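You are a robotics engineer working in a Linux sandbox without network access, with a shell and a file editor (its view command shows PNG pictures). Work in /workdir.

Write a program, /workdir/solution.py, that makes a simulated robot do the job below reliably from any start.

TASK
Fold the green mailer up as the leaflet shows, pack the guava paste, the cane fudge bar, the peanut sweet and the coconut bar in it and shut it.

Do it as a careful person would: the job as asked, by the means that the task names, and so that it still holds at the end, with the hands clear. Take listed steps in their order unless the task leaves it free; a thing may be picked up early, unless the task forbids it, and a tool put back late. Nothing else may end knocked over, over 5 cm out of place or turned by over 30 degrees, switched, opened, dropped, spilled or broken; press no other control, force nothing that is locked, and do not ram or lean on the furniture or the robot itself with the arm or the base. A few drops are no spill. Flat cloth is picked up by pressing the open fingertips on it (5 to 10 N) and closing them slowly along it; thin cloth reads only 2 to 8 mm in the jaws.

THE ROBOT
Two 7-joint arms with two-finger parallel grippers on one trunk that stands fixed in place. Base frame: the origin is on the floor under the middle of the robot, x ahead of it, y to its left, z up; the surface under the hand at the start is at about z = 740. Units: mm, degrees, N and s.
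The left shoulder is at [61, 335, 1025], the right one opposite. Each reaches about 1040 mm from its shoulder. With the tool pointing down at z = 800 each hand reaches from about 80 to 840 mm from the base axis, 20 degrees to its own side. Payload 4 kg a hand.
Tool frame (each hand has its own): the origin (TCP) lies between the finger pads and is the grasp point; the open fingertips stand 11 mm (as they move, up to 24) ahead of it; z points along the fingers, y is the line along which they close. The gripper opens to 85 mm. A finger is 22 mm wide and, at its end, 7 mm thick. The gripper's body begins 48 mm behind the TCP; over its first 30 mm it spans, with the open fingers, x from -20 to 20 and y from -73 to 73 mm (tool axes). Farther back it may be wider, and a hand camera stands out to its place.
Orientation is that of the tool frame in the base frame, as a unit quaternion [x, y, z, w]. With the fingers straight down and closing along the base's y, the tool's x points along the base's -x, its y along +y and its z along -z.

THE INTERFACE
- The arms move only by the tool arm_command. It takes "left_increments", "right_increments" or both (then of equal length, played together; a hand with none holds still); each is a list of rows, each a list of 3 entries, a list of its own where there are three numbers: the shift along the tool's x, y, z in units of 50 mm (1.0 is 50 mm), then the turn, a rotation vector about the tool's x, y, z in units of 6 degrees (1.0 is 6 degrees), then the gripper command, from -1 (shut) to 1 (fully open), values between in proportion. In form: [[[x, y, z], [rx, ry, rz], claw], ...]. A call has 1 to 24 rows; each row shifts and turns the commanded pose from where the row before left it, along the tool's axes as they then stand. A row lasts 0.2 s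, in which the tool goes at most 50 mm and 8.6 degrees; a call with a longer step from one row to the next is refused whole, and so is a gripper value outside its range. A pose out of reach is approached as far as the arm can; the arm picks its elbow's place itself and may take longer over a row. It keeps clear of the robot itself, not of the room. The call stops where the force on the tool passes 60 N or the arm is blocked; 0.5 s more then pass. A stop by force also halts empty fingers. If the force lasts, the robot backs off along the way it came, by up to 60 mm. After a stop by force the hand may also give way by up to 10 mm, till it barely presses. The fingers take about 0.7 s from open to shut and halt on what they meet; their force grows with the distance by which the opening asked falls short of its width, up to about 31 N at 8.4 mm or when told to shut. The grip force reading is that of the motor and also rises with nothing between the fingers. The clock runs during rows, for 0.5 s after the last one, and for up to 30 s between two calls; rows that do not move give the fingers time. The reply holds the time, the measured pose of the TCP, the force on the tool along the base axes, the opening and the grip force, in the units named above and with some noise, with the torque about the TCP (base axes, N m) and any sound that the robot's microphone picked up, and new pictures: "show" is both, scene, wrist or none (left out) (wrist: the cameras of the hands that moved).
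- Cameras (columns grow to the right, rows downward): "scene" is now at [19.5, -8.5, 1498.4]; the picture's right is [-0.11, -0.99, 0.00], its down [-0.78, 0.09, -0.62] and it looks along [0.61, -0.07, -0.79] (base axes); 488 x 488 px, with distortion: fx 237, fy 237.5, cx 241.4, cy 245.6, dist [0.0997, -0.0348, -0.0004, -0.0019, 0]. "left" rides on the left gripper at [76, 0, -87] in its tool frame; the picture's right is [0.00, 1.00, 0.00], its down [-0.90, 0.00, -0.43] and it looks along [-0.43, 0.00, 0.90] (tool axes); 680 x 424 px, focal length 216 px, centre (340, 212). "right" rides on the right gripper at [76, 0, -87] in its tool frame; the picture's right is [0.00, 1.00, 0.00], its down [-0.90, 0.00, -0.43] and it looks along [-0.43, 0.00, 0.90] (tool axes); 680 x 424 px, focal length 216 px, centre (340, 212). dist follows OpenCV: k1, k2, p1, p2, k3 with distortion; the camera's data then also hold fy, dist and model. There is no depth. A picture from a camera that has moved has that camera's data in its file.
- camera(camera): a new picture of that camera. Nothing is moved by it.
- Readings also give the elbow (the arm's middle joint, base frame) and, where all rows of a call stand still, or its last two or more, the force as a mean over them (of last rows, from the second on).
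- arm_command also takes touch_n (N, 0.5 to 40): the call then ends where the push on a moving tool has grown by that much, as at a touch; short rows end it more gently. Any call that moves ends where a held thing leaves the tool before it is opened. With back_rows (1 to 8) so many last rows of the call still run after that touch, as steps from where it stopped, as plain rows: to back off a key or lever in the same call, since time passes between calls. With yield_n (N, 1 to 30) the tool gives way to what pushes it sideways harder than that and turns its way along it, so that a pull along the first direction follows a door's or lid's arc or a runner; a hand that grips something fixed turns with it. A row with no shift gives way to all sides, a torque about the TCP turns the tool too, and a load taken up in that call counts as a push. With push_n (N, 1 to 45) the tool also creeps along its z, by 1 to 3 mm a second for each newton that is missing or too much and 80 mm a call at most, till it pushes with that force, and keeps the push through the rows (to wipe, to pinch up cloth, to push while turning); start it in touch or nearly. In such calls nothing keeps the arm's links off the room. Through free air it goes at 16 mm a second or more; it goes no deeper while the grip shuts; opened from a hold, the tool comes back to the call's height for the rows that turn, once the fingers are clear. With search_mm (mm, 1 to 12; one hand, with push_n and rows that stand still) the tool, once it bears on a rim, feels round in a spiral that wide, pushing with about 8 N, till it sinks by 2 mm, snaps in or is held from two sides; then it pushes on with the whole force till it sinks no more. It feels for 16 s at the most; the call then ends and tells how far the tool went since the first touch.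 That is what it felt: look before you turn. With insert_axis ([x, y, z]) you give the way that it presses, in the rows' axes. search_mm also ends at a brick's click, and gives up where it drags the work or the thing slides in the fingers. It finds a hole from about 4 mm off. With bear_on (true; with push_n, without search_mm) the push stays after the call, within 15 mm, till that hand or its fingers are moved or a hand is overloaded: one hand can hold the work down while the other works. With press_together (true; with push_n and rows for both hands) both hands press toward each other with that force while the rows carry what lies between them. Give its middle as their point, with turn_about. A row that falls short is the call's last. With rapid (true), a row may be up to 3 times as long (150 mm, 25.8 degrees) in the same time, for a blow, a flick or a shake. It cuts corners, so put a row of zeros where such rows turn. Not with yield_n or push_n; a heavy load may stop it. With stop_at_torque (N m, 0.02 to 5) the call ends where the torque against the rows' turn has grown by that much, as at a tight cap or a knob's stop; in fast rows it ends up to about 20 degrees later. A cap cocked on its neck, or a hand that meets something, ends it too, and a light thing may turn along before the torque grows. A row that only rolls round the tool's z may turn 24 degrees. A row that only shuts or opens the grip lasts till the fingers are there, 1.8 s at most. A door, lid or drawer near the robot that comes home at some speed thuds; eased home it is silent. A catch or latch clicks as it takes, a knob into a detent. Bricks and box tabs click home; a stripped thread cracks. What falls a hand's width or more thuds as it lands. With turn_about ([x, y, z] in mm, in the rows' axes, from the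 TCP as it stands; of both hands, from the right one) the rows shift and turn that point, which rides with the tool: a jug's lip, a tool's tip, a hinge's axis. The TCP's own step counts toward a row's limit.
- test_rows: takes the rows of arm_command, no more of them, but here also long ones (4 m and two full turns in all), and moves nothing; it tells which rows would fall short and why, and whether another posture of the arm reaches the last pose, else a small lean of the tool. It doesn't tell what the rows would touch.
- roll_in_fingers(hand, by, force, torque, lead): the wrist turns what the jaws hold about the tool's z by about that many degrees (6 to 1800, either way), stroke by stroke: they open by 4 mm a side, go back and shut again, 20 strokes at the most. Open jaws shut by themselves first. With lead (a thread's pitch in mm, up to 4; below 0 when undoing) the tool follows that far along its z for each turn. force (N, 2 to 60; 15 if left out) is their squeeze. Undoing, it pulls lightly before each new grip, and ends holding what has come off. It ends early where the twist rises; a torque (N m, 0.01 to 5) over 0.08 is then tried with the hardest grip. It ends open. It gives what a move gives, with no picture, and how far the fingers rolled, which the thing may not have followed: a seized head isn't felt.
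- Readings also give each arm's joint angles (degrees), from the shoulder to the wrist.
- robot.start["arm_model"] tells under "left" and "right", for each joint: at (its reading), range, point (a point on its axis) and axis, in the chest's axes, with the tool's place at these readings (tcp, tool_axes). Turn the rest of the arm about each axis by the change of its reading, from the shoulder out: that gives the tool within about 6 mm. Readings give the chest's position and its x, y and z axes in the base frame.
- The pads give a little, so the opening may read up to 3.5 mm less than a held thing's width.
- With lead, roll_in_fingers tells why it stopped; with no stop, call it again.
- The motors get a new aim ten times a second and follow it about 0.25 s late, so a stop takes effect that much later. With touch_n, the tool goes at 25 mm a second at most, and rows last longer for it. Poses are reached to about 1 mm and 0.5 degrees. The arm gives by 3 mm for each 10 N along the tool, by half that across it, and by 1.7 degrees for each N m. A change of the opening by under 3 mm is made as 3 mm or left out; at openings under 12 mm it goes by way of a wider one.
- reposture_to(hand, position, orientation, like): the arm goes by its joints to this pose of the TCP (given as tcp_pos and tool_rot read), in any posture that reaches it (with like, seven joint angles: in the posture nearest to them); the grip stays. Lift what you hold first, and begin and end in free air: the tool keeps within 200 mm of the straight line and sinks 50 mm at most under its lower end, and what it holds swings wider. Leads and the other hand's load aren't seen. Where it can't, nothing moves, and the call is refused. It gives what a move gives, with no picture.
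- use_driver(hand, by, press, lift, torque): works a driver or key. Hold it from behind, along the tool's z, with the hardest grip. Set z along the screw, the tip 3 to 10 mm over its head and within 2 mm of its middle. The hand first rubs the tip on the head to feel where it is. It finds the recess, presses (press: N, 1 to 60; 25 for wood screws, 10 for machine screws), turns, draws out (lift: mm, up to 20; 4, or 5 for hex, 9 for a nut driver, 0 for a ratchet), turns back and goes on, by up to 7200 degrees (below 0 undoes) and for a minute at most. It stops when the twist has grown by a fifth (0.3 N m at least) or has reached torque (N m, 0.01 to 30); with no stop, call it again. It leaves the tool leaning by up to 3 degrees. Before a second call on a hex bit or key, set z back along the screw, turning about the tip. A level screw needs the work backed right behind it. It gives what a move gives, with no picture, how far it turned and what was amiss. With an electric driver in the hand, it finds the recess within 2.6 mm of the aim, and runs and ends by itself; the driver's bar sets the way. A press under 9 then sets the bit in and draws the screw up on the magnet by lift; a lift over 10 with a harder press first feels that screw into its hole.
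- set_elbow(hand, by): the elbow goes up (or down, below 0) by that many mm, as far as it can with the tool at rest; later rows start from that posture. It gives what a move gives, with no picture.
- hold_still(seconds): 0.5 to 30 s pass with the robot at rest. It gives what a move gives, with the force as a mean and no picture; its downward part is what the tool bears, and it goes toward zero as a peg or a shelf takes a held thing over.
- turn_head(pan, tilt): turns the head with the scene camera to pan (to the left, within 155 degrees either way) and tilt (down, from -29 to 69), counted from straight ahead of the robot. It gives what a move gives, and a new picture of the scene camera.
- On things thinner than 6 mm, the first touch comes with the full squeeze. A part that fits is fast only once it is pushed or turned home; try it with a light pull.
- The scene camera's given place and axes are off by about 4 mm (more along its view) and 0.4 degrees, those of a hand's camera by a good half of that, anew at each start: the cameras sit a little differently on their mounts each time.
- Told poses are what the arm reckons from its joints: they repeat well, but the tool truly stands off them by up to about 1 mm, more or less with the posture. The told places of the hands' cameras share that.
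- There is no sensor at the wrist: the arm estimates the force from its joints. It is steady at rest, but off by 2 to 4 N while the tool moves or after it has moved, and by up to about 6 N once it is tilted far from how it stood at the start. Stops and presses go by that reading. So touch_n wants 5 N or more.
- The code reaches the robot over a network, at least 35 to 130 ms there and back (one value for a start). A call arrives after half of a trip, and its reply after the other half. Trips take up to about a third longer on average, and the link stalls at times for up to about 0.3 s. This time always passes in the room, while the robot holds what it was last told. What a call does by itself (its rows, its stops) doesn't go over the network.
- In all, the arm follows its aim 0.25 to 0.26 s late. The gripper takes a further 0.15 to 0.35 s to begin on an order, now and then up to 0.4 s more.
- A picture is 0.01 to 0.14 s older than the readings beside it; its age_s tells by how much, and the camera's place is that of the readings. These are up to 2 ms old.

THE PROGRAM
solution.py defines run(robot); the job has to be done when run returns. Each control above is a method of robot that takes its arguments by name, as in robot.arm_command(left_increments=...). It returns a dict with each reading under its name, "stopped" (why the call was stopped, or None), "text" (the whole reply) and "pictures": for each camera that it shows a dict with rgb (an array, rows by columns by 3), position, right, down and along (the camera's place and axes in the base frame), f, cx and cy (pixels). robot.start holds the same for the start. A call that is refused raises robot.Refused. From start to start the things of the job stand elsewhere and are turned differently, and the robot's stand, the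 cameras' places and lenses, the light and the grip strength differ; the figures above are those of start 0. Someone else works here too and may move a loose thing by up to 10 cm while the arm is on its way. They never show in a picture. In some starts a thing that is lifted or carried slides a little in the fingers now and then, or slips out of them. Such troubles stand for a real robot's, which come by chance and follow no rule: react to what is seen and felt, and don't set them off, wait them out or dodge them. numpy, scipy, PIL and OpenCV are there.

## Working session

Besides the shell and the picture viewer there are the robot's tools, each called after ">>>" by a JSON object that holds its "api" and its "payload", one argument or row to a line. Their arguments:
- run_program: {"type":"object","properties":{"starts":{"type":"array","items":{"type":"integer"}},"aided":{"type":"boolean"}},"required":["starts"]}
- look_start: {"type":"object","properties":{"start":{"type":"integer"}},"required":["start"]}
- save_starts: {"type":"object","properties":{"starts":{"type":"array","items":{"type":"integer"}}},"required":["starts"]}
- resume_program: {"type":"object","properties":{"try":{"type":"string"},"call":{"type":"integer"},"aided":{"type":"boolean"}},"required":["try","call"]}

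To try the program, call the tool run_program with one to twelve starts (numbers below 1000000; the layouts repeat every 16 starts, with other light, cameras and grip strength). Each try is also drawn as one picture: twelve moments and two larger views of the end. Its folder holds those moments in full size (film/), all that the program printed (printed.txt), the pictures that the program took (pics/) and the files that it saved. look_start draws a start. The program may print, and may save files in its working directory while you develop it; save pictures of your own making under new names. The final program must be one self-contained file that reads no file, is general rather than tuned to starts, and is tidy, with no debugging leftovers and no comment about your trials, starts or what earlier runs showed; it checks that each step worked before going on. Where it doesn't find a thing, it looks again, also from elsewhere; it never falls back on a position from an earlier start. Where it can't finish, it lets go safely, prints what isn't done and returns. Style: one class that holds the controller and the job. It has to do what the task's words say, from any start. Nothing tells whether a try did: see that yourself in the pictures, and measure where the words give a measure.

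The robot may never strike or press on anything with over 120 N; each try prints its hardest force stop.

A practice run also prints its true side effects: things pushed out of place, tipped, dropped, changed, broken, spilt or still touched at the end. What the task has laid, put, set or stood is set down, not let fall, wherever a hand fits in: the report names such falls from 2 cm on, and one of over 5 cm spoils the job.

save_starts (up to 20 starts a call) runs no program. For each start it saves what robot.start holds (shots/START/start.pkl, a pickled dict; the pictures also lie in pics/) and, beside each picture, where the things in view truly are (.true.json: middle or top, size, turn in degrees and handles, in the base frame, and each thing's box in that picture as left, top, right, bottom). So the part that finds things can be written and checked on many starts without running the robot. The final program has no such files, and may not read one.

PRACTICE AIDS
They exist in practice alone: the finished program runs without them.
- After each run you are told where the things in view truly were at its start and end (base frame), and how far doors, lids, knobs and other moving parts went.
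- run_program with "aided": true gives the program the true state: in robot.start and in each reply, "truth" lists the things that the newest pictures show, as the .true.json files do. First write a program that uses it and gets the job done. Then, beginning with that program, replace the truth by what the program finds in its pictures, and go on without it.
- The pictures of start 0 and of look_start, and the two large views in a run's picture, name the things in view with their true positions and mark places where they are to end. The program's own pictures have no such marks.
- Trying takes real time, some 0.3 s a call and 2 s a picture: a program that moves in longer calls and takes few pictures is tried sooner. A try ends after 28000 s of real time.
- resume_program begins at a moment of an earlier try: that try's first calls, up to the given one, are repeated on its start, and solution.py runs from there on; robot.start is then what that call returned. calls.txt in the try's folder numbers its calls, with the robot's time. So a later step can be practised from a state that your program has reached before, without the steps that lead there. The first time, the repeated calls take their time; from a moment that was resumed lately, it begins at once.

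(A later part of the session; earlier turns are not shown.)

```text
truly, at the end (base frame, mm): green mailer left wall top middle [590.0, 92.0, 800.0], turned to 85.9 degrees (shut 90.0, open 0.0); green mailer right wall top middle [596.0, -88.0, 800.0], turned to 89.6 degrees (shut 90.0, open 0.0); green mailer left outer wall middle [590.0, 95.0, 771.0], turned to 89.5 degrees (shut 90.0, open 0.0); green mailer right outer wall middle [597.0, -92.0, 771.0], turned to 89.5 degrees (shut 90.0, open 0.0); green mailer left lid wing middle [591.0, 84.0, 776.0], turned to 88.9 degrees (shut 90.0, open 0.0); green mailer right lid wing middle [597.0, -80.0, 776.0], turned to 88.9 degrees (shut 90.0, open 0.0); green mailer left inner wall middle [590.0, 88.0, 772.0], turned to 93.4 degrees (shut 90.0, open 0.0); green mailer right inner wall middle [596.0, -84.0, 771.0], turned to 89.7 degrees (shut 90.0, open 0.0); green mailer lid middle [594.0, 2.0, 797.0], turned to 91.3 degrees (shut 90.0, open 0.0); green mailer back wall middle [647.0, 4.0, 771.0], turned to 91.2 degrees (shut 90.0, open 0.0); green mailer front wall middle [539.0, 0.0, 770.0], turned to 89.2 degrees (shut 90.0, open 0.0); green mailer tuck flap middle [542.0, 0.0, 769.0], turned to 88.2 degrees (shut 90.0, open 0.0)
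truly, parts that move: green mailer right front ear turns from 90 (shut) to 0 (open) degrees: -0 at the start, -23.5 to 172 on the way, 89.5 at the end; green mailer front wall turns from 90 (shut) to 0 (open) degrees: 0 at the start, -2.7 to 144.7 on the way, 89.2 at the end; green mailer right outer wall turns from 90 (shut) to 0 (open) degrees: -0 at the start, -0 to 90.5 on the way, 89.5 at the end; green mailer right wall top turns from 90 (shut) to 0 (open) degrees: 0 at the start, 0 to 98.9 on the way, 89.6 at the end; green mailer left inner wall turns from 90 (shut) to 0 (open) degrees: 0 at the start, 0 to 108.8 on the way, 93.4 at the end; green mailer right inner wall turns from 90 (shut) to 0 (open) degrees: 0 at the start, 0 to 108.3 on the way, 89.7 at the end; green mailer left wall top turns from 90 (shut) to 0 (open) degrees: 0 at the start, 0 to 95.1 on the way, 85.9 at the end; green mailer left outer wall turns from 90 (shut) to 0 (open) degrees: -0 at the start, -0 to 90.6 on the way, 89.5 at the end
The mailer is folded, packed and shut.

start 223: the program ran to its end; ended at 669 s after 396 calls; force stops 0; side effects: none; picture: runs/066_start223/film.png
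truly, at the start (base frame, mm): green mailer middle [541.0, 6.0, 741.0], turned -79.0 degrees; guava paste middle [537.0, 399.0, 750.0], turned -30.0 degrees; green mailer inside top [545.0, 7.0, 743.0], turned -79.0 degrees; cane fudge bar middle [763.0, 331.0, 750.0], turned 125.0 degrees; peanut sweet middle [688.0, -266.0, 749.0], turned -7.0 degrees; coconut bar middle [482.0, -349.0, 749.0], turned 2.0 degrees; green mailer right inner wall middle [577.0, -177.0, 741.0], turned to 0.0 degrees (shut 90.0, open 0.0); green mailer right front ear middle [483.0, -121.0, 741.0], turned to -0.0 degrees (shut 90.0, open 0.0); green mailer right wall top middle [571.0, -146.0, 741.0], turned to 0.0 degrees (shut 90.0, open 0.0); green mailer right outer wall middle [564.0, -114.0, 741.0], turned to -0.0 degrees (shut 90.0, open 0.0); green mailer left inner wall middle [505.0, 189.0, 741.0], turned to 0.0 degrees (shut 90.0, open 0.0); green mailer left wall top middle [511.0, 158.0, 741.0], turned to 0.0 degrees (shut 90.0, open 0.0); green mailer left outer wall middle [518.0, 126.0, 741.0], turned to -0.0 degrees (shut 90.0, open 0.0); green mailer right back ear middle [643.0, -90.0, 741.0], turned to 0.0 degrees (shut 90.0, open 0.0); green mailer left front ear middle [439.0, 102.0, 741.0], turned to -0.0 degrees (shut 90.0, open 0.0); green mailer front wall middle [460.0, -10.0, 741.0], turned to 0.0 degrees (shut 90.0, open 0.0)
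truly, at the end (base frame, mm): green mailer right wall top middle [597.0, -88.0, 799.0], turned to 91.0 degrees (shut 90.0, open 0.0); green mailer left wall top middle [591.0, 92.0, 800.0], turned to 85.7 degrees (shut 90.0, open 0.0); green mailer right outer wall middle [597.0, -92.0, 771.0], turned to 89.5 degrees (shut 90.0, open 0.0); green mailer left outer wall middle [591.0, 95.0, 771.0], turned to 89.5 degrees (shut 90.0, open 0.0); green mailer right lid wing middle [598.0, -81.0, 776.0], turned to 88.9 degrees (shut 90.0, open 0.0); green mailer left lid wing middle [592.0, 84.0, 776.0], turned to 88.9 degrees (shut 90.0, open 0.0); green mailer right inner wall middle [597.0, -85.0, 771.0], turned to 88.3 degrees (shut 90.0, open 0.0); green mailer left inner wall middle [591.0, 88.0, 772.0], turned to 93.6 degrees (shut 90.0, open 0.0); green mailer lid middle [594.0, 2.0, 797.0], turned to 91.5 degrees (shut 90.0, open 0.0); green mailer back wall middle [647.0, 4.0, 771.0], turned to 91.1 degrees (shut 90.0, open 0.0); green mailer front wall middle [540.0, 0.0, 770.0], turned to 89.3 degrees (shut 90.0, open 0.0); green mailer tuck flap middle [543.0, 0.0, 769.0], turned to 88.1 degrees (shut 90.0, open 0.0)
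truly, parts that move: green mailer right inner wall turns from 90 (shut) to 0 (open) degrees: 0 at the start, 0 to 108.3 on the way, 88.3 at the end; green mailer right front ear turns from 90 (shut) to 0 (open) degrees: -0 at the start, -27.9 to 171.3 on the way, 89.5 at the end; green mailer right wall top turns from 90 (shut) to 0 (open) degrees: 0 at the start, 0 to 98.9 on the way, 91 at the end; green mailer right outer wall turns from 90 (shut) to 0 (open) degrees: -0 at the start, -0 to 90.4 on the way, 89.5 at the end; green mailer left inner wall turns from 90 (shut) to 0 (open) degrees: 0 at the start, 0 to 109.3 on the way, 93.6 at the end; green mailer left wall top turns from 90 (shut) to 0 (open) degrees: 0 at the start, 0 to 93.8 on the way, 85.7 at the end; green mailer left outer wall turns from 90 (shut) to 0 (open) degrees: -0 at the start, -0 to 90.5 on the way, 89.5 at the end; green mailer right back ear turns from 90 (shut) to 0 (open) degrees: 0 at the start, -26.3 to 170 on the way, 89.5 at the end
The mailer is folded, packed and shut.

start 224: the program ran to its end; ended at 743 s after 447 calls; force stops 0; side effects: none; picture: runs/066_start224/film.png
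truly, at the start (base frame, mm): green mailer middle [631.0, -127.0, 741.0], turned 7.0 degrees; guava paste middle [753.0, 183.0, 750.0], turned -165.0 degrees; green mailer inside top [630.0, -123.0, 743.0], turned 7.0 degrees; cane fudge bar middle [512.0, 288.0, 750.0], turned -14.0 degrees; peanut sweet middle [563.0, -464.0, 749.0], turned 140.0 degrees; coconut bar middle [684.0, -409.0, 749.0], turned 142.0 degrees; green mailer tuck flap middle [599.0, 113.0, 741.0], turned to -0.0 degrees (shut 90.0, open 0.0); green mailer left lid wing middle [507.0, 23.0, 741.0], turned to 0.0 degrees (shut 90.0, open 0.0); green mailer lid middle [610.0, 36.0, 741.0], turned to -0.0 degrees (shut 90.0, open 0.0); green mailer left front ear middle [529.0, -223.0, 741.0], turned to -0.0 degrees (shut 90.0, open 0.0); green mailer left back ear middle [508.0, -61.0, 741.0], turned to 0.0 degrees (shut 90.0, open 0.0); green mailer right lid wing middle [712.0, 50.0, 741.0], turned to 0.0 degrees (shut 90.0, open 0.0); green mailer back wall middle [620.0, -45.0, 741.0], turned to -0.0 degrees (shut 90.0, open 0.0); green mailer front wall middle [642.0, -209.0, 741.0], turned to 0.0 degrees (shut 90.0, open 0.0); green mailer left wall top middle [477.0, -147.0, 741.0], turned to 0.0 degrees (shut 90.0, open 0.0); green mailer left outer wall middle [510.0, -143.0, 741.0], turned to -0.0 degrees (shut 90.0, open 0.0)
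truly, at the end (base frame, mm): green mailer left wall top middle [593.0, 89.0, 799.0], turned to 92.1 degrees (shut 90.0, open 0.0); green mailer right wall top middle [597.0, -92.0, 799.0], turned to 91.6 degrees (shut 90.0, open 0.0); green mailer left outer wall middle [593.0, 92.0, 771.0], turned to 89.5 degrees (shut 90.0, open 0.0); green mailer right outer wall middle [597.0, -95.0, 771.0], turned to 89.5 degrees (shut 90.0, open 0.0); green mailer left lid wing middle [594.0, 81.0, 776.0], turned to 88.9 degrees (shut 90.0, open 0.0); green mailer right lid wing middle [598.0, -84.0, 776.0], turned to 88.9 degrees (shut 90.0, open 0.0); green mailer left inner wall middle [593.0, 85.0, 771.0], turned to 87.2 degrees (shut 90.0, open 0.0); green mailer right inner wall middle [597.0, -88.0, 771.0], turned to 87.7 degrees (shut 90.0, open 0.0); green mailer lid middle [595.0, -1.0, 797.0], turned to 91.5 degrees (shut 90.0, open 0.0); green mailer back wall middle [648.0, 0.0, 771.0], turned to 91.0 degrees (shut 90.0, open 0.0); green mailer front wall middle [541.0, -3.0, 770.0], turned to 89.3 degrees (shut 90.0, open 0.0); green mailer tuck flap middle [544.0, -2.0, 769.0], turned to 88.0 degrees (shut 90.0, open 0.0); leaflet middle [959.0, -110.0, 873.0], turned -90.0 degrees
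truly, parts that move: green mailer tuck flap turns from 90 (shut) to 0 (open) degrees: -0 at the start, -1.5 to 112.4 on the way, 88 at the end; green mailer left lid wing turns from 90 (shut) to 0 (open) degrees: 0 at the start, -0.4 to 92.5 on the way, 88.9 at the end; green mailer lid turns from 90 (shut) to 0 (open) degrees: -0 at the start, -9.9 to 91.5 on the way, 91.5 at the end; green mailer left front ear turns from 90 (shut) to 0 (open) degrees: -0 at the start, -27.1 to 171.3 on the way, 89.5 at the end; green mailer left back ear turns from 90 (shut) to 0 (open) degrees: 0 at the start, -26.3 to 169.3 on the way, 89.5 at the end; green mailer right lid wing turns from 90 (shut) to 0 (open) degrees: 0 at the start, 0 to 93.1 on the way, 88.9 at the end; green mailer back wall turns from 90 (shut) to 0 (open) degrees: -0 at the start, -0.5 to 145.7 on the way, 91 at the end; green mailer front wall turns from 90 (shut) to 0 (open) degrees: 0 at the start, -3.1 to 146 on the way, 89.3 at the end
The mailer is folded, packed and shut.

start 225: the program ran to its end; ended at 685 s after 377 calls; force stops 0; side effects: none; picture: runs/066_start225/film.png
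truly, at the start (base frame, mm): green mailer middle [523.0, 14.0, 741.0], turned -86.0 degrees; guava paste middle [560.0, 278.0, 750.0], turned 100.0 degrees; green mailer inside top [527.0, 14.0, 743.0], turned -86.0 degrees; cane fudge bar middle [724.0, 351.0, 750.0], turned 107.0 degrees; peanut sweet middle [515.0, -383.0, 749.0], turned 11.0 degrees; coconut bar middle [612.0, -312.0, 749.0], turned -70.0 degrees; green mailer right inner wall middle [537.0, -172.0, 741.0], turned to 0.0 degrees (shut 90.0, open 0.0); green mailer right wall top middle [535.0, -141.0, 741.0], turned to 0.0 degrees (shut 90.0, open 0.0); green mailer right outer wall middle [532.0, -108.0, 741.0], turned to -0.0 degrees (shut 90.0, open 0.0); green mailer right front ear middle [450.0, -106.0, 741.0], turned to -0.0 degrees (shut 90.0, open 0.0); green mailer right back ear middle [613.0, -93.0, 741.0], turned to 0.0 degrees (shut 90.0, open 0.0); green mailer left front ear middle [433.0, 121.0, 741.0], turned to -0.0 degrees (shut 90.0, open 0.0); green mailer left wall top middle [511.0, 168.0, 741.0], turned to 0.0 degrees (shut 90.0, open 0.0); green mailer left inner wall middle [509.0, 200.0, 741.0], turned to 0.0 degrees (shut 90.0, open 0.0); green mailer left outer wall middle [514.0, 136.0, 741.0], turned to -0.0 degrees (shut 90.0, open 0.0); green mailer front wall middle [440.0, 8.0, 741.0], turned to 0.0 degrees (shut 90.0, open 0.0)
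truly, at the end (base frame, mm): green mailer left wall top middle [594.0, 90.0, 800.0], turned to 88.1 degrees (shut 90.0, open 0.0); green mailer right wall top middle [599.0, -91.0, 799.0], turned to 90.6 degrees (shut 90.0, open 0.0); green mailer left outer wall middle [594.0, 93.0, 771.0], turned to 89.5 degrees (shut 90.0, open 0.0); green mailer right outer wall middle [599.0, -94.0, 771.0], turned to 89.5 degrees (shut 90.0, open 0.0); green mailer left lid wing middle [595.0, 82.0, 776.0], turned to 88.9 degrees (shut 90.0, open 0.0); green mailer right lid wing middle [600.0, -83.0, 776.0], turned to 88.9 degrees (shut 90.0, open 0.0); green mailer left inner wall middle [594.0, 86.0, 771.0], turned to 91.2 degrees (shut 90.0, open 0.0); green mailer right inner wall middle [599.0, -87.0, 771.0], turned to 88.7 degrees (shut 90.0, open 0.0); green mailer lid middle [597.0, -1.0, 797.0], turned to 91.5 degrees (shut 90.0, open 0.0); green mailer back wall middle [650.0, 1.0, 771.0], turned to 91.1 degrees (shut 90.0, open 0.0); green mailer front wall middle [542.0, -2.0, 770.0], turned to 89.3 degrees (shut 90.0, open 0.0); green mailer tuck flap middle [545.0, -2.0, 769.0], turned to 88.0 degrees (shut 90.0, open 0.0); clothes brush middle [560.0, -620.0, 755.0], turned -82.0 degrees
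truly, parts that move: green mailer right inner wall turns from 90 (shut) to 0 (open) degrees: 0 at the start, 0 to 106.8 on the way, 88.7 at the end; green mailer right wall top turns from 90 (shut) to 0 (open) degrees: 0 at the start, 0 to 99.2 on the way, 90.6 at the end; green mailer right outer wall turns from 90 (shut) to 0 (open) degrees: -0 at the start, -0 to 90.4 on the way, 89.5 at the end; green mailer right front ear turns from 90 (shut) to 0 (open) degrees: -0 at the start, -27.9 to 169 on the way, 89.5 at the end; green mailer right back ear turns from 90 (shut) to 0 (open) degrees: 0 at the start, -27.9 to 169.9 on the way, 89.5 at the end; green mailer left front ear turns from 90 (shut) to 0 (open) degrees: -0 at the start, -27.9 to 171.1 on the way, 89.5 at the end; green mailer left wall top turns from 90 (shut) to 0 (open) degrees: 0 at the start, 0 to 96.8 on the way, 88.1 at the end; green mailer left inner wall turns from 90 (shut) to 0 (open) degrees: 0 at the start, 0 to 108.2 on the way, 91.2 at the end
The mailer is folded, packed and shut.

start 226: the program ran to its end; ended at 693 s after 424 calls; force stops 0; side effects: none; picture: runs/066_start226/film.png
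truly, at the start (base frame, mm): green mailer middle [568.0, 10.0, 741.0], turned -103.0 degrees; guava paste middle [513.0, 286.0, 750.0], turned 119.0 degrees; green mailer inside top [572.0, 9.0, 743.0], turned -103.0 degrees; cane fudge bar middle [716.0, 413.0, 750.0], turned -156.0 degrees; peanut sweet middle [746.0, -202.0, 749.0], turned -146.0 degrees; coconut bar middle [655.0, -416.0, 749.0], turned -84.0 degrees; green mailer right inner wall middle [526.0, -172.0, 741.0], turned to 0.0 degrees (shut 90.0, open 0.0); green mailer right wall top middle [533.0, -141.0, 741.0], turned to 0.0 degrees (shut 90.0, open 0.0); green mailer right outer wall middle [541.0, -109.0, 741.0], turned to -0.0 degrees (shut 90.0, open 0.0); green mailer right front ear middle [463.0, -82.0, 741.0], turned to -0.0 degrees (shut 90.0, open 0.0); green mailer right back ear middle [622.0, -119.0, 741.0], turned to 0.0 degrees (shut 90.0, open 0.0); green mailer left front ear middle [515.0, 139.0, 741.0], turned to -0.0 degrees (shut 90.0, open 0.0); green mailer left inner wall middle [611.0, 192.0, 741.0], turned to 0.0 degrees (shut 90.0, open 0.0); green mailer left wall top middle [603.0, 161.0, 741.0], turned to 0.0 degrees (shut 90.0, open 0.0); green mailer left outer wall middle [596.0, 130.0, 741.0], turned to -0.0 degrees (shut 90.0, open 0.0); green mailer right lid wing middle [706.0, -128.0, 741.0], turned to 0.0 degrees (shut 90.0, open 0.0)
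truly, at the end (base frame, mm): green mailer left wall top middle [590.0, 91.0, 799.0], turned to 90.8 degrees (shut 90.0, open 0.0); green mailer right wall top middle [595.0, -90.0, 799.0], turned to 93.3 degrees (shut 90.0, open 0.0); green mailer right outer wall middle [595.0, -93.0, 771.0], turned to 89.5 degrees (shut 90.0, open 0.0); green mailer left outer wall middle [589.0, 94.0, 771.0], turned to 89.5 degrees (shut 90.0, open 0.0); green mailer right lid wing middle [595.0, -82.0, 776.0], turned to 88.9 degrees (shut 90.0, open 0.0); green mailer left lid wing middle [591.0, 83.0, 776.0], turned to 88.9 degrees (shut 90.0, open 0.0); green mailer left inner wall middle [590.0, 87.0, 771.0], turned to 88.5 degrees (shut 90.0, open 0.0); green mailer right inner wall middle [595.0, -86.0, 771.0], turned to 86.0 degrees (shut 90.0, open 0.0); green mailer lid middle [593.0, 0.0, 797.0], turned to 91.4 degrees (shut 90.0, open 0.0); green mailer back wall middle [646.0, 2.0, 771.0], turned to 91.1 degrees (shut 90.0, open 0.0); green mailer front wall middle [538.0, -1.0, 770.0], turned to 89.3 degrees (shut 90.0, open 0.0); green mailer tuck flap middle [541.0, -1.0, 769.0], turned to 88.1 degrees (shut 90.0, open 0.0); clothes brush middle [560.0, -620.0, 755.0], turned -82.0 degrees
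truly, parts that move: green mailer right inner wall turns from 90 (shut) to 0 (open) degrees: 0 at the start, 0 to 107.3 on the way, 86 at the end; green mailer right wall top turns from 90 (shut) to 0 (open) degrees: 0 at the start, 0 to 99.2 on the way, 93.3 at the end; green mailer right outer wall turns from 90 (shut) to 0 (open) degrees: -0 at the start, -0 to 90.5 on the way, 89.5 at the end; green mailer right front ear turns from 90 (shut) to 0 (open) degrees: -0 at the start, -27.3 to 172 on the way, 89.5 at the end; green mailer right back ear turns from 90 (shut) to 0 (open) degrees: 0 at the start, -27.9 to 168.3 on the way, 89.5 at the end; green mailer left front ear turns from 90 (shut) to 0 (open) degrees: -0 at the start, -27.3 to 171.3 on the way, 89.5 at the end; green mailer left inner wall turns from 90 (shut) to 0 (open) degrees: 0 at the start, 0 to 109 on the way, 88.5 at the end; green mailer left wall top turns from 90 (shut) to 0 (open) degrees: 0 at the start, 0 to 97.4 on the way, 90.8 at the end
The mailer is folded, packed and shut.

start 227: the program ran to its end; ended at 734 s after 399 calls; force stops 0; side effects: none; picture: runs/066_start227/film.png
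truly, at the start (base frame, mm): green mailer middle [543.0, -52.0, 741.0], turned -80.0 degrees; guava paste middle [770.0, 221.0, 750.0], turned -34.0 degrees; green mailer inside top [547.0, -51.0, 743.0], turned -80.0 degrees; cane fudge bar middle [482.0, 336.0, 750.0], turned -71.0 degrees; peanut sweet middle [728.0, -284.0, 749.0], turned -154.0 degrees; coconut bar middle [591.0, -328.0, 749.0], turned -46.0 degrees; green mailer left inner wall middle [510.0, 132.0, 741.0], turned to 0.0 degrees (shut 90.0, open 0.0); green mailer left wall top middle [516.0, 101.0, 741.0], turned to 0.0 degrees (shut 90.0, open 0.0); green mailer left outer wall middle [521.0, 69.0, 741.0], turned to -0.0 degrees (shut 90.0, open 0.0); green mailer left back ear middle [603.0, 74.0, 741.0], turned to 0.0 degrees (shut 90.0, open 0.0); green mailer right front ear middle [483.0, -178.0, 741.0], turned to -0.0 degrees (shut 90.0, open 0.0); green mailer left front ear middle [442.0, 46.0, 741.0], turned to -0.0 degrees (shut 90.0, open 0.0); green mailer right wall top middle [570.0, -204.0, 741.0], turned to 0.0 degrees (shut 90.0, open 0.0); green mailer right inner wall middle [576.0, -236.0, 741.0], turned to 0.0 degrees (shut 90.0, open 0.0); green mailer right outer wall middle [565.0, -173.0, 741.0], turned to -0.0 degrees (shut 90.0, open 0.0); green mailer left lid wing middle [687.0, 79.0, 741.0], turned to 0.0 degrees (shut 90.0, open 0.0)
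truly, at the end (base frame, mm): green mailer left wall top middle [592.0, 91.0, 800.0], turned to 90.0 degrees (shut 90.0, open 0.0); green mailer right wall top middle [594.0, -90.0, 799.0], turned to 91.0 degrees (shut 90.0, open 0.0); green mailer left outer wall middle [592.0, 94.0, 771.0], turned to 89.5 degrees (shut 90.0, open 0.0); green mailer right outer wall middle [594.0, -93.0, 771.0], turned to 89.5 degrees (shut 90.0, open 0.0); green mailer left lid wing middle [593.0, 83.0, 776.0], turned to 88.9 degrees (shut 90.0, open 0.0); green mailer right lid wing middle [595.0, -82.0, 776.0], turned to 88.9 degrees (shut 90.0, open 0.0); green mailer left inner wall middle [592.0, 87.0, 771.0], turned to 89.3 degrees (shut 90.0, open 0.0); green mailer right inner wall middle [594.0, -86.0, 771.0], turned to 88.3 degrees (shut 90.0, open 0.0); green mailer lid middle [593.0, 1.0, 797.0], turned to 91.4 degrees (shut 90.0, open 0.0); green mailer back wall middle [646.0, 1.0, 771.0], turned to 91.2 degrees (shut 90.0, open 0.0); green mailer front wall middle [539.0, 0.0, 770.0], turned to 89.2 degrees (shut 90.0, open 0.0); green mailer tuck flap middle [542.0, 0.0, 769.0], turned to 88.2 degrees (shut 90.0, open 0.0); clothes brush middle [560.0, -620.0, 755.0], turned -82.0 degrees
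truly, parts that move: green mailer left inner wall turns from 90 (shut) to 0 (open) degrees: 0 at the start, 0 to 108.8 on the way, 89.3 at the end; green mailer left wall top turns from 90 (shut) to 0 (open) degrees: 0 at the start, 0 to 97.8 on the way, 90 at the end; green mailer left outer wall turns from 90 (shut) to 0 (open) degrees: -0 at the start, -0 to 90.5 on the way, 89.5 at the end; green mailer left back ear turns from 90 (shut) to 0 (open) degrees: 0 at the start, -27.9 to 169.1 on the way, 89.5 at the end; green mailer right front ear turns from 90 (shut) to 0 (open) degrees: -0 at the start, -24.9 to 172 on the way, 89.5 at the end; green mailer left front ear turns from 90 (shut) to 0 (open) degrees: -0 at the start, -24.9 to 170.4 on the way, 89.5 at the end; green mailer right wall top turns from 90 (shut) to 0 (open) degrees: 0 at the start, 0 to 98.9 on the way, 91 at the end; green mailer right inner wall turns from 90 (shut) to 0 (open) degrees: 0 at the start, 0 to 107.2 on the way, 88.3 at the end
The mailer is folded, packed and shut.

start 228: the program ran to its end; ended at 638 s after 351 calls; force stops 0; side effects: none; picture: runs/066_start228/film.png
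truly, at the start (base frame, mm): green mailer middle [541.0, -27.0, 741.0], turned -94.0 degrees; guava paste middle [527.0, 384.0, 750.0], turned -169.0 degrees; green mailer inside top [545.0, -27.0, 743.0], turned -94.0 degrees; cane fudge bar middle [697.0, 335.0, 750.0], turned 157.0 degrees; peanut sweet middle [769.0, -223.0, 749.0], turned -179.0 degrees; coconut bar middle [585.0, -348.0, 749.0], turned 168.0 degrees; green mailer left inner wall middle [553.0, 159.0, 741.0], turned to 0.0 degrees (shut 90.0, open 0.0); green mailer left wall top middle [551.0, 127.0, 741.0], turned to 0.0 degrees (shut 90.0, open 0.0); green mailer left outer wall middle [549.0, 95.0, 741.0], turned to -0.0 degrees (shut 90.0, open 0.0); green mailer left front ear middle [467.0, 92.0, 741.0], turned to -0.0 degrees (shut 90.0, open 0.0); green mailer left back ear middle [630.0, 81.0, 741.0], turned to 0.0 degrees (shut 90.0, open 0.0); green mailer front wall middle [458.0, -22.0, 741.0], turned to 0.0 degrees (shut 90.0, open 0.0); green mailer left lid wing middle [712.0, 65.0, 741.0], turned to 0.0 degrees (shut 90.0, open 0.0); green mailer right front ear middle [452.0, -135.0, 741.0], turned to -0.0 degrees (shut 90.0, open 0.0); green mailer back wall middle [624.0, -33.0, 741.0], turned to -0.0 degrees (shut 90.0, open 0.0); green mailer right inner wall middle [528.0, -213.0, 741.0], turned to 0.0 degrees (shut 90.0, open 0.0)
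truly, at the end (base frame, mm): green mailer right wall top middle [599.0, -88.0, 799.0], turned to 93.7 degrees (shut 90.0, open 0.0); green mailer left wall top middle [590.0, 92.0, 800.0], turned to 85.9 degrees (shut 90.0, open 0.0); green mailer right outer wall middle [599.0, -91.0, 771.0], turned to 89.5 degrees (shut 90.0, open 0.0); green mailer left outer wall middle [590.0, 95.0, 771.0], turned to 89.5 degrees (shut 90.0, open 0.0); green mailer right lid wing middle [600.0, -80.0, 776.0], turned to 88.9 degrees (shut 90.0, open 0.0); green mailer left lid wing middle [591.0, 84.0, 776.0], turned to 88.9 degrees (shut 90.0, open 0.0); green mailer left inner wall middle [590.0, 88.0, 772.0], turned to 93.4 degrees (shut 90.0, open 0.0); green mailer right inner wall middle [599.0, -84.0, 771.0], turned to 85.6 degrees (shut 90.0, open 0.0); green mailer lid middle [595.0, 2.0, 797.0], turned to 91.5 degrees (shut 90.0, open 0.0); green mailer back wall middle [648.0, 5.0, 771.0], turned to 91.0 degrees (shut 90.0, open 0.0); green mailer front wall middle [540.0, -1.0, 770.0], turned to 89.3 degrees (shut 90.0, open 0.0); green mailer tuck flap middle [543.0, -1.0, 769.0], turned to 88.0 degrees (shut 90.0, open 0.0)
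truly, parts that move: green mailer left inner wall turns from 90 (shut) to 0 (open) degrees: 0 at the start, 0 to 108.6 on the way, 93.4 at the end; green mailer left wall top turns from 90 (shut) to 0 (open) degrees: 0 at the start, 0 to 95.1 on the way, 85.9 at the end; green mailer left outer wall turns from 90 (shut) to 0 (open) degrees: -0 at the start, -0 to 90.5 on the way, 89.5 at the end; green mailer left front ear turns from 90 (shut) to 0 (open) degrees: -0 at the start, -25 to 171.9 on the way, 89.5 at the end; green mailer left back ear turns from 90 (shut) to 0 (open) degrees: 0 at the start, -27.3 to 167.9 on the way, 89.5 at the end; green mailer front wall turns from 90 (shut) to 0 (open) degrees: 0 at the start, -3.1 to 145.3 on the way, 89.3 at the end; green mailer left lid wing turns from 90 (shut) to 0 (open) degrees: 0 at the start, -0.5 to 92.2 on the way, 88.9 at the end; green mailer right front ear turns from 90 (shut) to 0 (open) degrees: -0 at the start, -25 to 169.9 on the way, 89.5 at the end
The mailer is folded, packed and shut.
```

```bash
cd /workdir; cat mont.py; echo ---; for f in sa.sh sg.sh lg.sh f2.sh; do echo "# $f"; cat $f; done; echo ---; for d in runs/066_*; do echo "$d: $(cat $d/printed.txt | tr '\n' '|')"; done; ls runs/066_start216/pics | grep -v json | tail -30; head -5 runs/066_start216/calls.txt; tail -5 runs/066_start216/calls.txt
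```

```text
import sys
from PIL import Image, ImageDraw
# mont.py out cols scale files...
out,cols,sc=sys.argv[1],int(sys.argv[2]),float(sys.argv[3]); fs=sys.argv[4:]
ims=[Image.open(f).convert('RGB') for f in fs]
ims=[i.resize((int(i.width*sc),int(i.height*sc)),Image.LANCZOS) for i in ims]
w=max(i.width for i in ims);h=max(i.height for i in ims)
W=Image.new('RGB',(w*cols,h*((len(ims)+cols-1)//cols)))
for k,i in enumerate(ims):
    d=ImageDraw.Draw(i); d.rectangle((0,0,110,12),fill='black'); d.text((2,0),fs[k].split('/')[-1],fill='yellow')
    W.paste(i,((k%cols)*w,(k//cols)*h))
W.save(out)
---
# sa.sh
#!/bin/bash
# sa.sh starts... : surrogate runs, two at a time, with a short report
cd /workdir; export OMP_NUM_THREADS=1
echo "$@" | tr ' ' '\n' | xargs -P2 -I{} sh -c 'python3 sur/go.py {} src/[a-e]_*.py dev/aid.py ${X:-tmp/p2.py} > tmp/o{}.txt 2>&1'
for s in "$@"; do echo "--- $s: $(cat tmp/o$s.txt | tail -3 | tr '\n' ' ' | cut -c1-200) shifts: $(awk '/== step 11/{printf "| "} /\[shift_sweet/{n++; if(n%2) printf "s "}' tmp/s_start$s/log.txt) $(grep -o 'step 2.*' tmp/s_start$s/log.txt | grep -o 't=.*')"; grep -hE 'UNREACH|arms |near table|Trace' tmp/s_start$s/log.txt | sort | uniq -c | head -4;  awk '/== step (0|1|11) /{p=1} /== step (2|12) /{p=0} p' tmp/s_start$s/log.txt | ./flt.sh | grep contacts | head -4; done
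# sg.sh
#!/bin/bash
st=$1; shift; cd /workdir
python3 sur/go.py $st src/[a-e]_*.py dev/aid.py "$@"; cat tmp/s_start$st/log.txt | ./flt.sh
# lg.sh
#!/bin/bash
[ $# = 0 ] && set -- $(ls /workdir/runs | tail -1)
for f in "$@"; do echo == $f; cut -c1-230 /workdir/runs/$f/log.txt; done
# f2.sh
#!/bin/bash
sed -E 's/ [LR](fro|bac|out|top|inn)[a-z]*=[0-9]*//g; s/ (fro|bac)=[0-9]*//g; s/lidwin/w/g; s/tucfla/T/' | cut -c1-190
---
runs/066_start216: The mailer is folded, packed and shut.|
runs/066_start217: The mailer is folded, packed and shut.|
runs/066_start218: The mailer is folded, packed and shut.|
runs/066_start220: The mailer is folded, packed and shut.|
runs/066_start221: The mailer is folded, packed and shut.|
runs/066_start222: The mailer is folded, packed and shut.|
runs/066_start223: The mailer is folded, packed and shut.|
runs/066_start224: The mailer is folded, packed and shut.|
runs/066_start225: The mailer is folded, packed and shut.|
runs/066_start226: The mailer is folded, packed and shut.|
runs/066_start227: The mailer is folded, packed and shut.|
runs/066_start228: The mailer is folded, packed and shut.|
326_scene.png
327_right.png
335_left.png
340_scene.png
341_right.png
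344_left.png
346_left.png
351_scene.png
352_right.png
360_left.png
365_scene.png
366_left.png
369_right.png
371_right.png
376_scene.png
377_left.png
385_right.png
390_scene.png
391_left.png
394_right.png
396_right.png
401_scene.png
402_left.png
410_right.png
413_scene.png
414_right.png
415_left.png
453_scene.png
454_right.png
455_left.png
1 1.2 s turn_head
2 2.5 s arm_command
3 3.7 s reposture_to
4 6.0 s reposture_to
5 7.5 s arm_command
422 717.0 s arm_command
423 717.0 s camera
424 717.1 s camera
425 717.1 s camera
426 719.6 s arm_command
```

```bash
cd /workdir; grep -n "    def " solution.py | sed -n 30,140p
```

```text
335:    def fold(box, angles):
344:    def outline(self, folded, pick=slice(None)):
350:    def silhouette(self, view, folded):
359:    def match(self, view, folded, window):
388:    def fit(self, views, loose=(), calibrate=False):
399:        def unpack(x):
403:        def misses(x):
429:    def cover(self, views, boxes):
444:    def search(self, views, span, turn):
453:    def likeliest(self, views, name, candidates):
467:    def look(self, *hands, check=()):
498:    def wrapper(name, points, blur):
503:        def block(half_length, half_width, offset=0.0):
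513:    def tops(self, view, name, centre, span, step, floor):
524:    def spot(self, view, name, centre, span, floor=0.0):
558:    def settle(self, view, name, pose, floor):
564:        def likeness(change, part):
573:    def sight(self, views, name, centre, span, floor=0.0, expected=None):
584:    def find_edge(self, views):
608:    def scan(self, spread=220):
618:    def find_sweets(self, names, views=None):
631:    def survey(self):
648:    def at_edge(self, inset):
652:    def station(self):
656:    def off(self, pose):
663:    def grasp(pose, lean, height, size, opening=None):
670:    def possible(self, k, name, pose, lean, size, box):
688:    def plan_grasp(self, name, pose, box, to_pack=True):
700:    def lane(self, k, x, y):
705:    def travel(self, k, goal, lean, height, size, opening=None, **options):
707:        def at(place, yaw=goal[2]):
717:    def yaw(self, k):
722:    def retire(self, k):
727:    def take(self, name, plan):
732:        def over(height, opening=None):
735:        def hover(distance):
739:        def glance():
767:    def release(self, k, opening):
771:    def shift_sweet(self, name, keep_off, box):
801:    def pack_sweet(self, name, plan):
807:        def place(u, v):
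810:        def carry(u, v, height, step):
830:    def pack(self):
855:    def zone(rectangles, pose):
861:    def route(self, goal):
868:    def clear_way(self, stops):
890:    def drag(self, stops):
906:    def slide(self, tips, stops):
918:    def position(self):
939:    def watch(self, *hands, check=()):
944:    def press(self, k, u, v, orientation, depth=18, above=30):
951:    def inside(self, k):
954:    def hold(self, k, aside=True):
960:    def let_go(self, k):
963:    def back_wall(self):
974:        def behind(angle, u, radius, orientation):
997:    def front_wall(self):
1001:        def corner(v, h):
1004:        def outside(angle):
1028:    def ear(self, k, end):
1032:        def behind(angle):
1033:            def blend(*values):
1049:    def ears(self, k):
1064:    def upright(self):
1068:    def square(self):
1070:        def before(v, h, u=70):
1073:        def behind(v, h, u=76):
1091:    def overhangs(self, k):
1096:    def overhang(self):
1114:    def finger_at(self, k, u, h, lean, opening, behind, v=-12):
1119:    def set_side(self, k, *angles):
1122:    def lift_side(self, k):
1124:        def under(u, h):
1127:        def outside(angle, radius, lean, opening=0, v=-12):
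1131:        def over(angle, radius, lean):
1144:    def raise_side(self, k):
1146:        def outside(angle, lean, opening=80, away=0):
1155:    def roll_in(self, k):
1157:        def within(u, h, opening, lean=0):
1177:    def seat(self, k):
1188:    def side_wall(self, k):
1195:    def astride(self, k, h, opening):
1198:    def pinch_wall(self, k):
1206:    def move_box(self, goal):
1212:    def review_side(self, k):
1219:    def left_side(self):
1229:    def right_side(self):
1242:    def carry_box(self, goal):
1259:    def lid_axes(angle):
1263:    def tool_axes(self, x, z):
1266:    def on_wing(self, k, fold, lid, height=68, opening=0, sink=3):
1273:    def on_tuck(self, fold, u=66, opening=0):
1279:    def brace(self, lid, back=1, up=0):
1285:    def edge_at(self, point, into, orientation):
1290:    def has_card(self, k):
1293:    def fold_wings(self):
1309:    def leave_wing(self, k):
1313:    def brace_lid(self):
1319:    def fold_tuck(self):
1335:    def close_lid(self):
1339:        def on_flap(lid, fold, radius=45):
1353:    def press_lid(self, k, orientation):
1355:        def on_lid(u, h):
1367:    def shut(self):
1394:    def steps(self):
1409:    def attempt(self, what, step):
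1423:    def work(self):
```

```bash
cd /workdir; sed -n 700,935p solution.py; sed -n 1365,1433p solution.py
```

```text
    def lane(self, k, x, y):
        """The nearest place to x, y at which hand k may turn as it likes beside the open box."""
        middle = self.box[1] if self.angles['outer', k] else 0
        return np.array([x, middle - k * max(255, k * (middle - y))])

    def travel(self, k, goal, lean, height, size, opening=None, **options):
        """Go to a grasp (x, y, yaw) by the lane beside the box. The hand turns where the arm has room to."""
        def at(place, yaw=goal[2]):
            return self.grasp((*place[:2], yaw), lean, height, size, opening)

        x, y, z = self.aim[k][0]
        way = [(np.r_[self.lane(k, x, y), z],)]
        if not np.allclose(at(goal)[1], self.aim[k][1], atol=0.15):
            corner = self.lane(k, min(x, 600), y)
            way += [(np.r_[corner, z],), *[at(corner, yaw) for yaw in np.linspace(self.yaw(k), goal[2], 4)[1:]]]
        return self.move(k, *way, at(self.lane(k, *goal[:2])), at(goal), **options)

    def yaw(self, k):
        """The hand's yaw, counted the way that its wrist is free to turn."""
        orientation = self.aim[k][1]
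        return k * ((k * np.degrees(np.arctan2(-orientation[0, 1], orientation[1, 1])) + 290) % 360 - 290)

    def retire(self, k):
        """Take the hand up and into its lane, facing ahead."""
        self.move(k, self.raised(k, max(0, TABLE + 125 - self.aim[k][0][2])))
        self.travel(k, np.r_[self.lane(k, min(self.aim[k][0][0], 600), 0), 0], 0, 125, 0)

    def take(self, name, plan):
        """Pick a sweet up, looking at it on the way down, in glare from beside. Returns whether the hand has it."""
        k, turn, lean, size = plan
        opening, pose = min(85, size + 30), self.sweets[name]

        def over(height, opening=None):
            return self.grasp(pose + [0, 0, turn], lean, height, size, opening)

        def hover(distance):
            position, orientation, _ = over(3)
            return position - orientation[:, 2] * distance, orientation, opening

        def glance():
            return self.sight([self.picture(HANDS[k])], name, pose[:2], (130, 130), expected=pose)

        self.move(k, self.raised(k, max(0, TABLE + 120 - self.aim[k][0][2])))
        above = np.r_[pose[:2] + hover(110)[0][:2] - hover(0)[0][:2], pose[2] + turn]
        self.travel(k, above, lean, 110 * cosd(lean), size, opening, rest=1)
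        for distance in (40, 0):
            seen = glance()
            for aside in ([0, -70 * k, 0], [-70, 0, 0]):
                if seen is None:
                    self.move(k, hover(110), (hover(110)[0] + aside,), rest=1)
                    seen = glance()
                    self.move(k, hover(110))
            change = None if seen is None else np.r_[seen[:2] - pose[:2], wrap(seen[2] - pose[2], 180)]
            if seen is None or np.abs(change).max() > 15:
                self.sweets[name] = seen
                self.move(k, hover(110))
                return False
            pose = pose + change
            self.move(k, hover(distance), step=25, rest=1)
        self.sweets[name] = None
        self.move(k, *[over(3, size + 6)] * 3, over(3, size - 3), rest=4)
        if abs(self.width(k) - size) < 4 and self.move(k, over(32), step=10, rest=1, loaded=True):
            if self.width(k) > size - 2.4:
                return True
        self.release(k, size + 20)
        return False

    def release(self, k, opening):
        self.move(k, (None, None, min(85, opening)), rest=3)
        self.move(k, self.raised(k, max(20, TABLE + 125 - self.aim[k][0][2])), step=25, rest=1)

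    def shift_sweet(self, name, keep_off, box):
        """Set a sweet down on the nearest bare spot from which it can be packed, clear of the points to keep off."""
        start = self.sweets[name]
        plan = self.plan_grasp(name, start, box, to_pack=False)
        if plan is None:
            raise RuntimeError(f'the {name} is out of reach')
        k, turn, lean, size = plan
        xs, ys = np.arange(self.edge[0], 780, 10), -k * np.arange(210.0, 540, 10)
        bare = np.max([self.from_above(view, 'wood', xs, ys, 0) for view in self.table_views], 0) > 0.5
        bare |= np.hypot(xs[:, None] - start[0], ys - start[1]) < 70
        bare = cv2.erode(bare.astype(np.uint8), np.ones((9, 9)), borderValue=0)
        keep_off = np.vstack([keep_off, *[self.zone([(-35, 35, -30, 30)], pose) for other, pose in self.sweets.items()
                                          if other != name and pose is not None]])
        places = sorted((np.array([xs[i], ys[j], start[2]]) for i, j in np.argwhere(bare)),
                        key=lambda place: np.linalg.norm(place - start))
        for place in places:
            if (np.linalg.norm(keep_off - place[:2], axis=1).min() > 55
                    and self.possible(k, name, place + [0, 0, turn], lean, size, box)
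                    and all(self.plan_grasp(name, place + [12, 12 * k, yaw], self.station() if box is None else box)
                            for yaw in (-6, 6))):
                break
        else:
            raise RuntimeError(f'there is no free place for the {name}')
        if self.take(name, plan):
            goal = place + [0, 0, turn]
            if (self.travel(k, goal, lean, 32, size, step=25, loaded=True)
                    and self.move(k, self.grasp(goal, lean, 3, size), step=8, loaded=True)):
                self.sweets[name] = place
            self.release(k, size + 16)

    def pack_sweet(self, name, plan):
        """Put a sweet in the box, across it, on the lower of the two piles."""
        k, _, lean, size = plan
        side = min(self.piles, key=self.piles.get)
        u, floor = 29 * side, self.piles[side]

        def place(u, v):
            return np.r_[self.at(u, v, 0)[:2], self.box[2] + 90]

        def carry(u, v, height, step):
            return self.move(k, self.grasp(place(u, v), lean, height, size), step=step, loaded=True)

        if not self.take(name, plan):
            return
        carried = self.travel(k, place(255 * k, -20), lean, 32, size, step=30, loaded=True)
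        if carried:
            self.look(-k)
        carried = (carried and carry(150 * k, -20, 32, 30) and carry(140 * k, -15, 72, 30) and carry(u, 2, 72, 30)
                   and carry(u, 2, floor + 17, 20) and carry(u, 2, floor + 3, 6) and self.width(k) > size - 2.4)
        self.release(k, size + 7)
        views, side = [self.picture(HANDS[k])], 1 if self.local(k)[0] > 0 else -1
        if not carried:  # it has slipped out, onto the table or into the box
            self.sweets[name] = self.sight(views, name, self.aim[k][0][:2], (90, 110))
        if carried or (self.sweets[name] is None and abs(self.local(k)[0]) < 120
                       and self.sight(views, name, self.box[:2], (40, 75), self.piles[side]) is not None):
            self.packed.append(name)
            self.piles[side] += SWEETS[name][2]
        self.move(k, self.grasp(place(255 * k, -20), lean, 120, size))

    def pack(self):
        for name in SWEETS:
            for _ in range(12):
                if name in self.packed:
                    break
                if self.sweets[name] is None:
                    self.find_sweets([name])
                pose = self.sweets[name]
                k = 1 if pose[1] < self.box[1] else -1
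                self.retire(-k)
                self.watch(-k)
                plan = self.plan_grasp(name, pose, self.box)
                if plan is not None:
                    self.pack_sweet(name, plan)
                elif np.linalg.norm(pose[:2] - self.box[:2]) < 160:  # the box leaves the hand no room
                    self.retire(k)
                    self.carry_box(self.box + [0, 80 * k, 0])
                else:
                    self.shift_sweet(name, self.zone([(-170, 170, -150, 330)], self.box), self.box)
            if name not in self.packed:
                raise RuntimeError(f'the {name} is not in the box')

    # ---------------------------------------------------------------- bringing the blank to the table's edge

    @staticmethod
    def zone(rectangles, pose):
        """Points of the table all over these rectangles (u from, u to, v from, v to) at a pose."""
        points = [(u, v) for u0, u1, v0, v1 in rectangles
                  for u in np.linspace(u0, u1, 25) for v in np.linspace(v0, v1, 25)]
        return points @ rot(UP, pose[2])[:2, :2].T + pose[:2]

    def route(self, goal):
        """Poses through which the blank slides. A wide turn is made where little of it hangs over the edge."""
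        turn = wrap(goal[2] - self.box[2])
        yaws = self.box[2] + np.linspace(0, turn, int(abs(turn) / 12) + 2)
        turning = [np.r_[[self.edge[0] + 175, 0] - rot(UP, yaw)[:2, :2] @ PIVOT, yaw] for yaw in yaws]
        return [self.box, *(turning if abs(turn) > 40 else []), np.r_[goal[:2], yaws[-1]]]

    def clear_way(self, stops):
        """Shift the sweets that are in the way of the blank or the hands, or awkward to take once the box stands."""
        poses = [pose for a, b in zip(stops, stops[1:]) for pose in np.linspace(a, b, 8)]
        swept = np.vstack([self.rim[1][::2, :2] @ rot(UP, pose[2])[:2, :2].T + pose[:2] for pose in poses])
        keep_off = np.vstack([swept, self.zone(WORK_ZONE, stops[-1])])
        shifted = False
        for name, (length, width, *_) in SWEETS.items():
            for _ in range(12):
                if self.sweets[name] is None:
                    self.find_sweets([name])
                pose = self.sweets[name]
                local = np.abs((keep_off - pose[:2]) @ rot(UP, pose[2])[:2, :2])
                in_the_way = (local < [length / 2 + 8, width / 2 + 8]).all(1).any()
                if not in_the_way and self.plan_grasp(name, pose, self.station()):
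                    break
                self.shift_sweet(name, keep_off, None)
                self.retire(1 if pose[1] < 0 else -1)
                shifted = True
            else:
                raise RuntimeError(f'the {name} stays in the way')
        return shifted

    def drag(self, stops):
        """Slide the mailer through these poses under both hands, pulling on until the arms' give is made up."""
        poses = [pose for a, b in zip([self.box, *stops], stops)
                 for pose in np.linspace(a, b, int(np.linalg.norm((b - a) * [1, 1, 2.5]) / 15) + 2)[1:]]
        tips = {k: self.local(k)[:2] for k in HANDS}
        ways = {k: [(np.r_[pose[:2] + rot(UP, pose[2])[:2, :2] @ tips[k], self.aim[k][0][2]],) for pose in poses]
                for k in HANDS}
        self.move_both(ways)
        for _ in range(4):
            behind = {k: (ways[k][-1][0] - self.pose(k)[0]) * [1, 1, 0] for k in HANDS}
            if max(map(np.linalg.norm, behind.values())) < 1.5:
                break
            self.move_both({k: [(self.aim[k][0] + behind[k],)] for k in HANDS})
        self.move_both({k: [(np.r_[self.pose(k)[0][:2], self.aim[k][0][2]],)] for k in HANDS})
        self.box = stops[-1]

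    def slide(self, tips, stops):
        """Press on the flat blank at tips and drag it, for as long as the fingertips stay where they were put."""
        self.move_both({k: [self.tip_at(*tips[k], 60, DOWN), self.tip_at(*tips[k], 12, DOWN)] for k in HANDS})
        self.move_both({k: [self.tip_at(*tips[k], -6, DOWN)] for k in HANDS}, step=8)
        for _ in range(4):
            self.look(1, -1)
            if self.off(stops[-1]) < 2.5 or max(np.linalg.norm(self.local(k)[:2] - tips[k]) for k in HANDS) > 14:
                break
            self.drag(stops)
            stops = stops[-1:]
        self.move_both({k: [self.raised(k, 20), self.raised(k, 125)] for k in HANDS})

    def position(self):
        """Slide the blank to where its front wall overhangs the table's edge."""
        goal = self.at_edge(50)
        for _ in range(12):
            self.move_both({k: [([self.edge[0] + 150, -215 * k, 930], rot([1, 0, 0], 15 * k) @ DOWN, 0)]
                            for k in HANDS}, rest=1)
            self.look(1, -1)
            stops = self.route(goal)
            if self.clear_way(stops):
                continue
            if self.off(goal) < 4:
                return self.go_home()
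            yaw, middle = stops[-1][2], [0, 24]
            if len(stops) > 2:
                stops = [stop for stop in stops[:-1] if abs(stop[2] - stops[0][2]) < 75]
                yaw, middle = (stops[0][2] + stops[-1][2]) / 2, [0, 10]
            self.slide({k: rot(UP, -yaw)[:2, :2] @ [0, -105 * k] + middle for k in HANDS}, stops[1:])
        raise RuntimeError('the mailer does not slide to its place')
        raise RuntimeError('the lid does not go home')

    def shut(self):
        """Shut the lid, going on from how far its wings and its flap are seen to be folded."""
        self.watch(1, -1, check=LID)
        if self.off(self.station()) > 20:
            self.carry_box(self.station())
        self.move_both({k: [(self.at(260 * k, 0, 300),)] for k in HANDS})
        for k in HANDS:
            self.reposture(k, self.on_wing(k, 0, 0)[1], ELBOW_OUT_CAMERA_IN)
        if self.angles['lid'] < 70:
            if self.angles['tuck'] < 30:
                self.fold_wings()
                self.fold_tuck()
            else:
                self.brace_lid()
            self.close_lid()
        self.angles.update(dict.fromkeys(LID, 90))
        self.press_lid(-1, self.brace(HALF_SHUT)[1])
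        self.go_home()
        self.watch(1, -1, check=LID)
        if min(self.angles[name] for name in LID) < 80:
            raise RuntimeError('the lid is not shut')
        if self.angles['back'] + self.angles['lid'] < 178.5:
            self.press_lid(1, self.lean(1, 15))
        self.move_both({k: [(self.at(260 * k, 0, 280),)] for k in HANDS})

    # ---------------------------------------------------------------- the whole job

    def steps(self):
        return [('finding the things', self.survey),
                ("bringing the mailer to the table's edge", self.position),
                ('raising the back wall', self.back_wall),
                ('raising the front wall', self.front_wall),
                ('turning the right ears in', lambda: self.ears(1)),
                ('turning the left ears in', lambda: self.ears(-1)),
                ('squaring the walls', self.square),
                ('sliding the box out', self.overhang),
                ('rolling the left side in', self.left_side),
                ('rolling the right side in', self.right_side),
                ('moving the box back from the edge', lambda: self.carry_box(self.station())),
                ('packing the sweets', self.pack),
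                ('shutting the lid', self.shut)]

    def attempt(self, what, step):
        """Do a step; after trouble, clear the hands and try it again."""
        for _ in range(3):
            try:
                step()
                return True
            except (RuntimeError, self.robot.Refused) as trouble:
                print(f'Trouble in {what}: {trouble}')
            try:
                self.withdraw()
            except (RuntimeError, self.robot.Refused) as trouble:
                print(f'Trouble in clearing the hands: {trouble}')
        return False

    def work(self):
        steps = self.steps()
        for index, (what, step) in enumerate(steps):
            if not self.attempt(what, step):
                print('Not done: ' + '; '.join(what for what, _ in steps[index:]))
                return
        print('The mailer is folded, packed and shut.')


def run(robot):
    Job(robot).work()
```

```bash
cd /workdir; B=""; A=""; for d in runs/066_*; do s=${d##*start}; fs=($(ls $d/pics/*_right.png | sort -V)); n=${#fs[@]}; cp ${fs[$((n-2))]} tmp/b_$s.png; cp ${fs[$((n-1))]} tmp/a_$s.png; B="$B tmp/b_$s.png"; A="$A tmp/a_$s.png"; done; python3 mont.py tmp/m_066_before.png 3 0.8 $B; python3 mont.py tmp/m_066_after.png 3 0.8 $A; ls -la tmp/m_066_*
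```

```text
-rw-r--r-- 1 agent agent 2839470 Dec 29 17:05 tmp/m_066_after.png
-rw-r--r-- 1 agent agent 2787958 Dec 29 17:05 tmp/m_066_before.png
```

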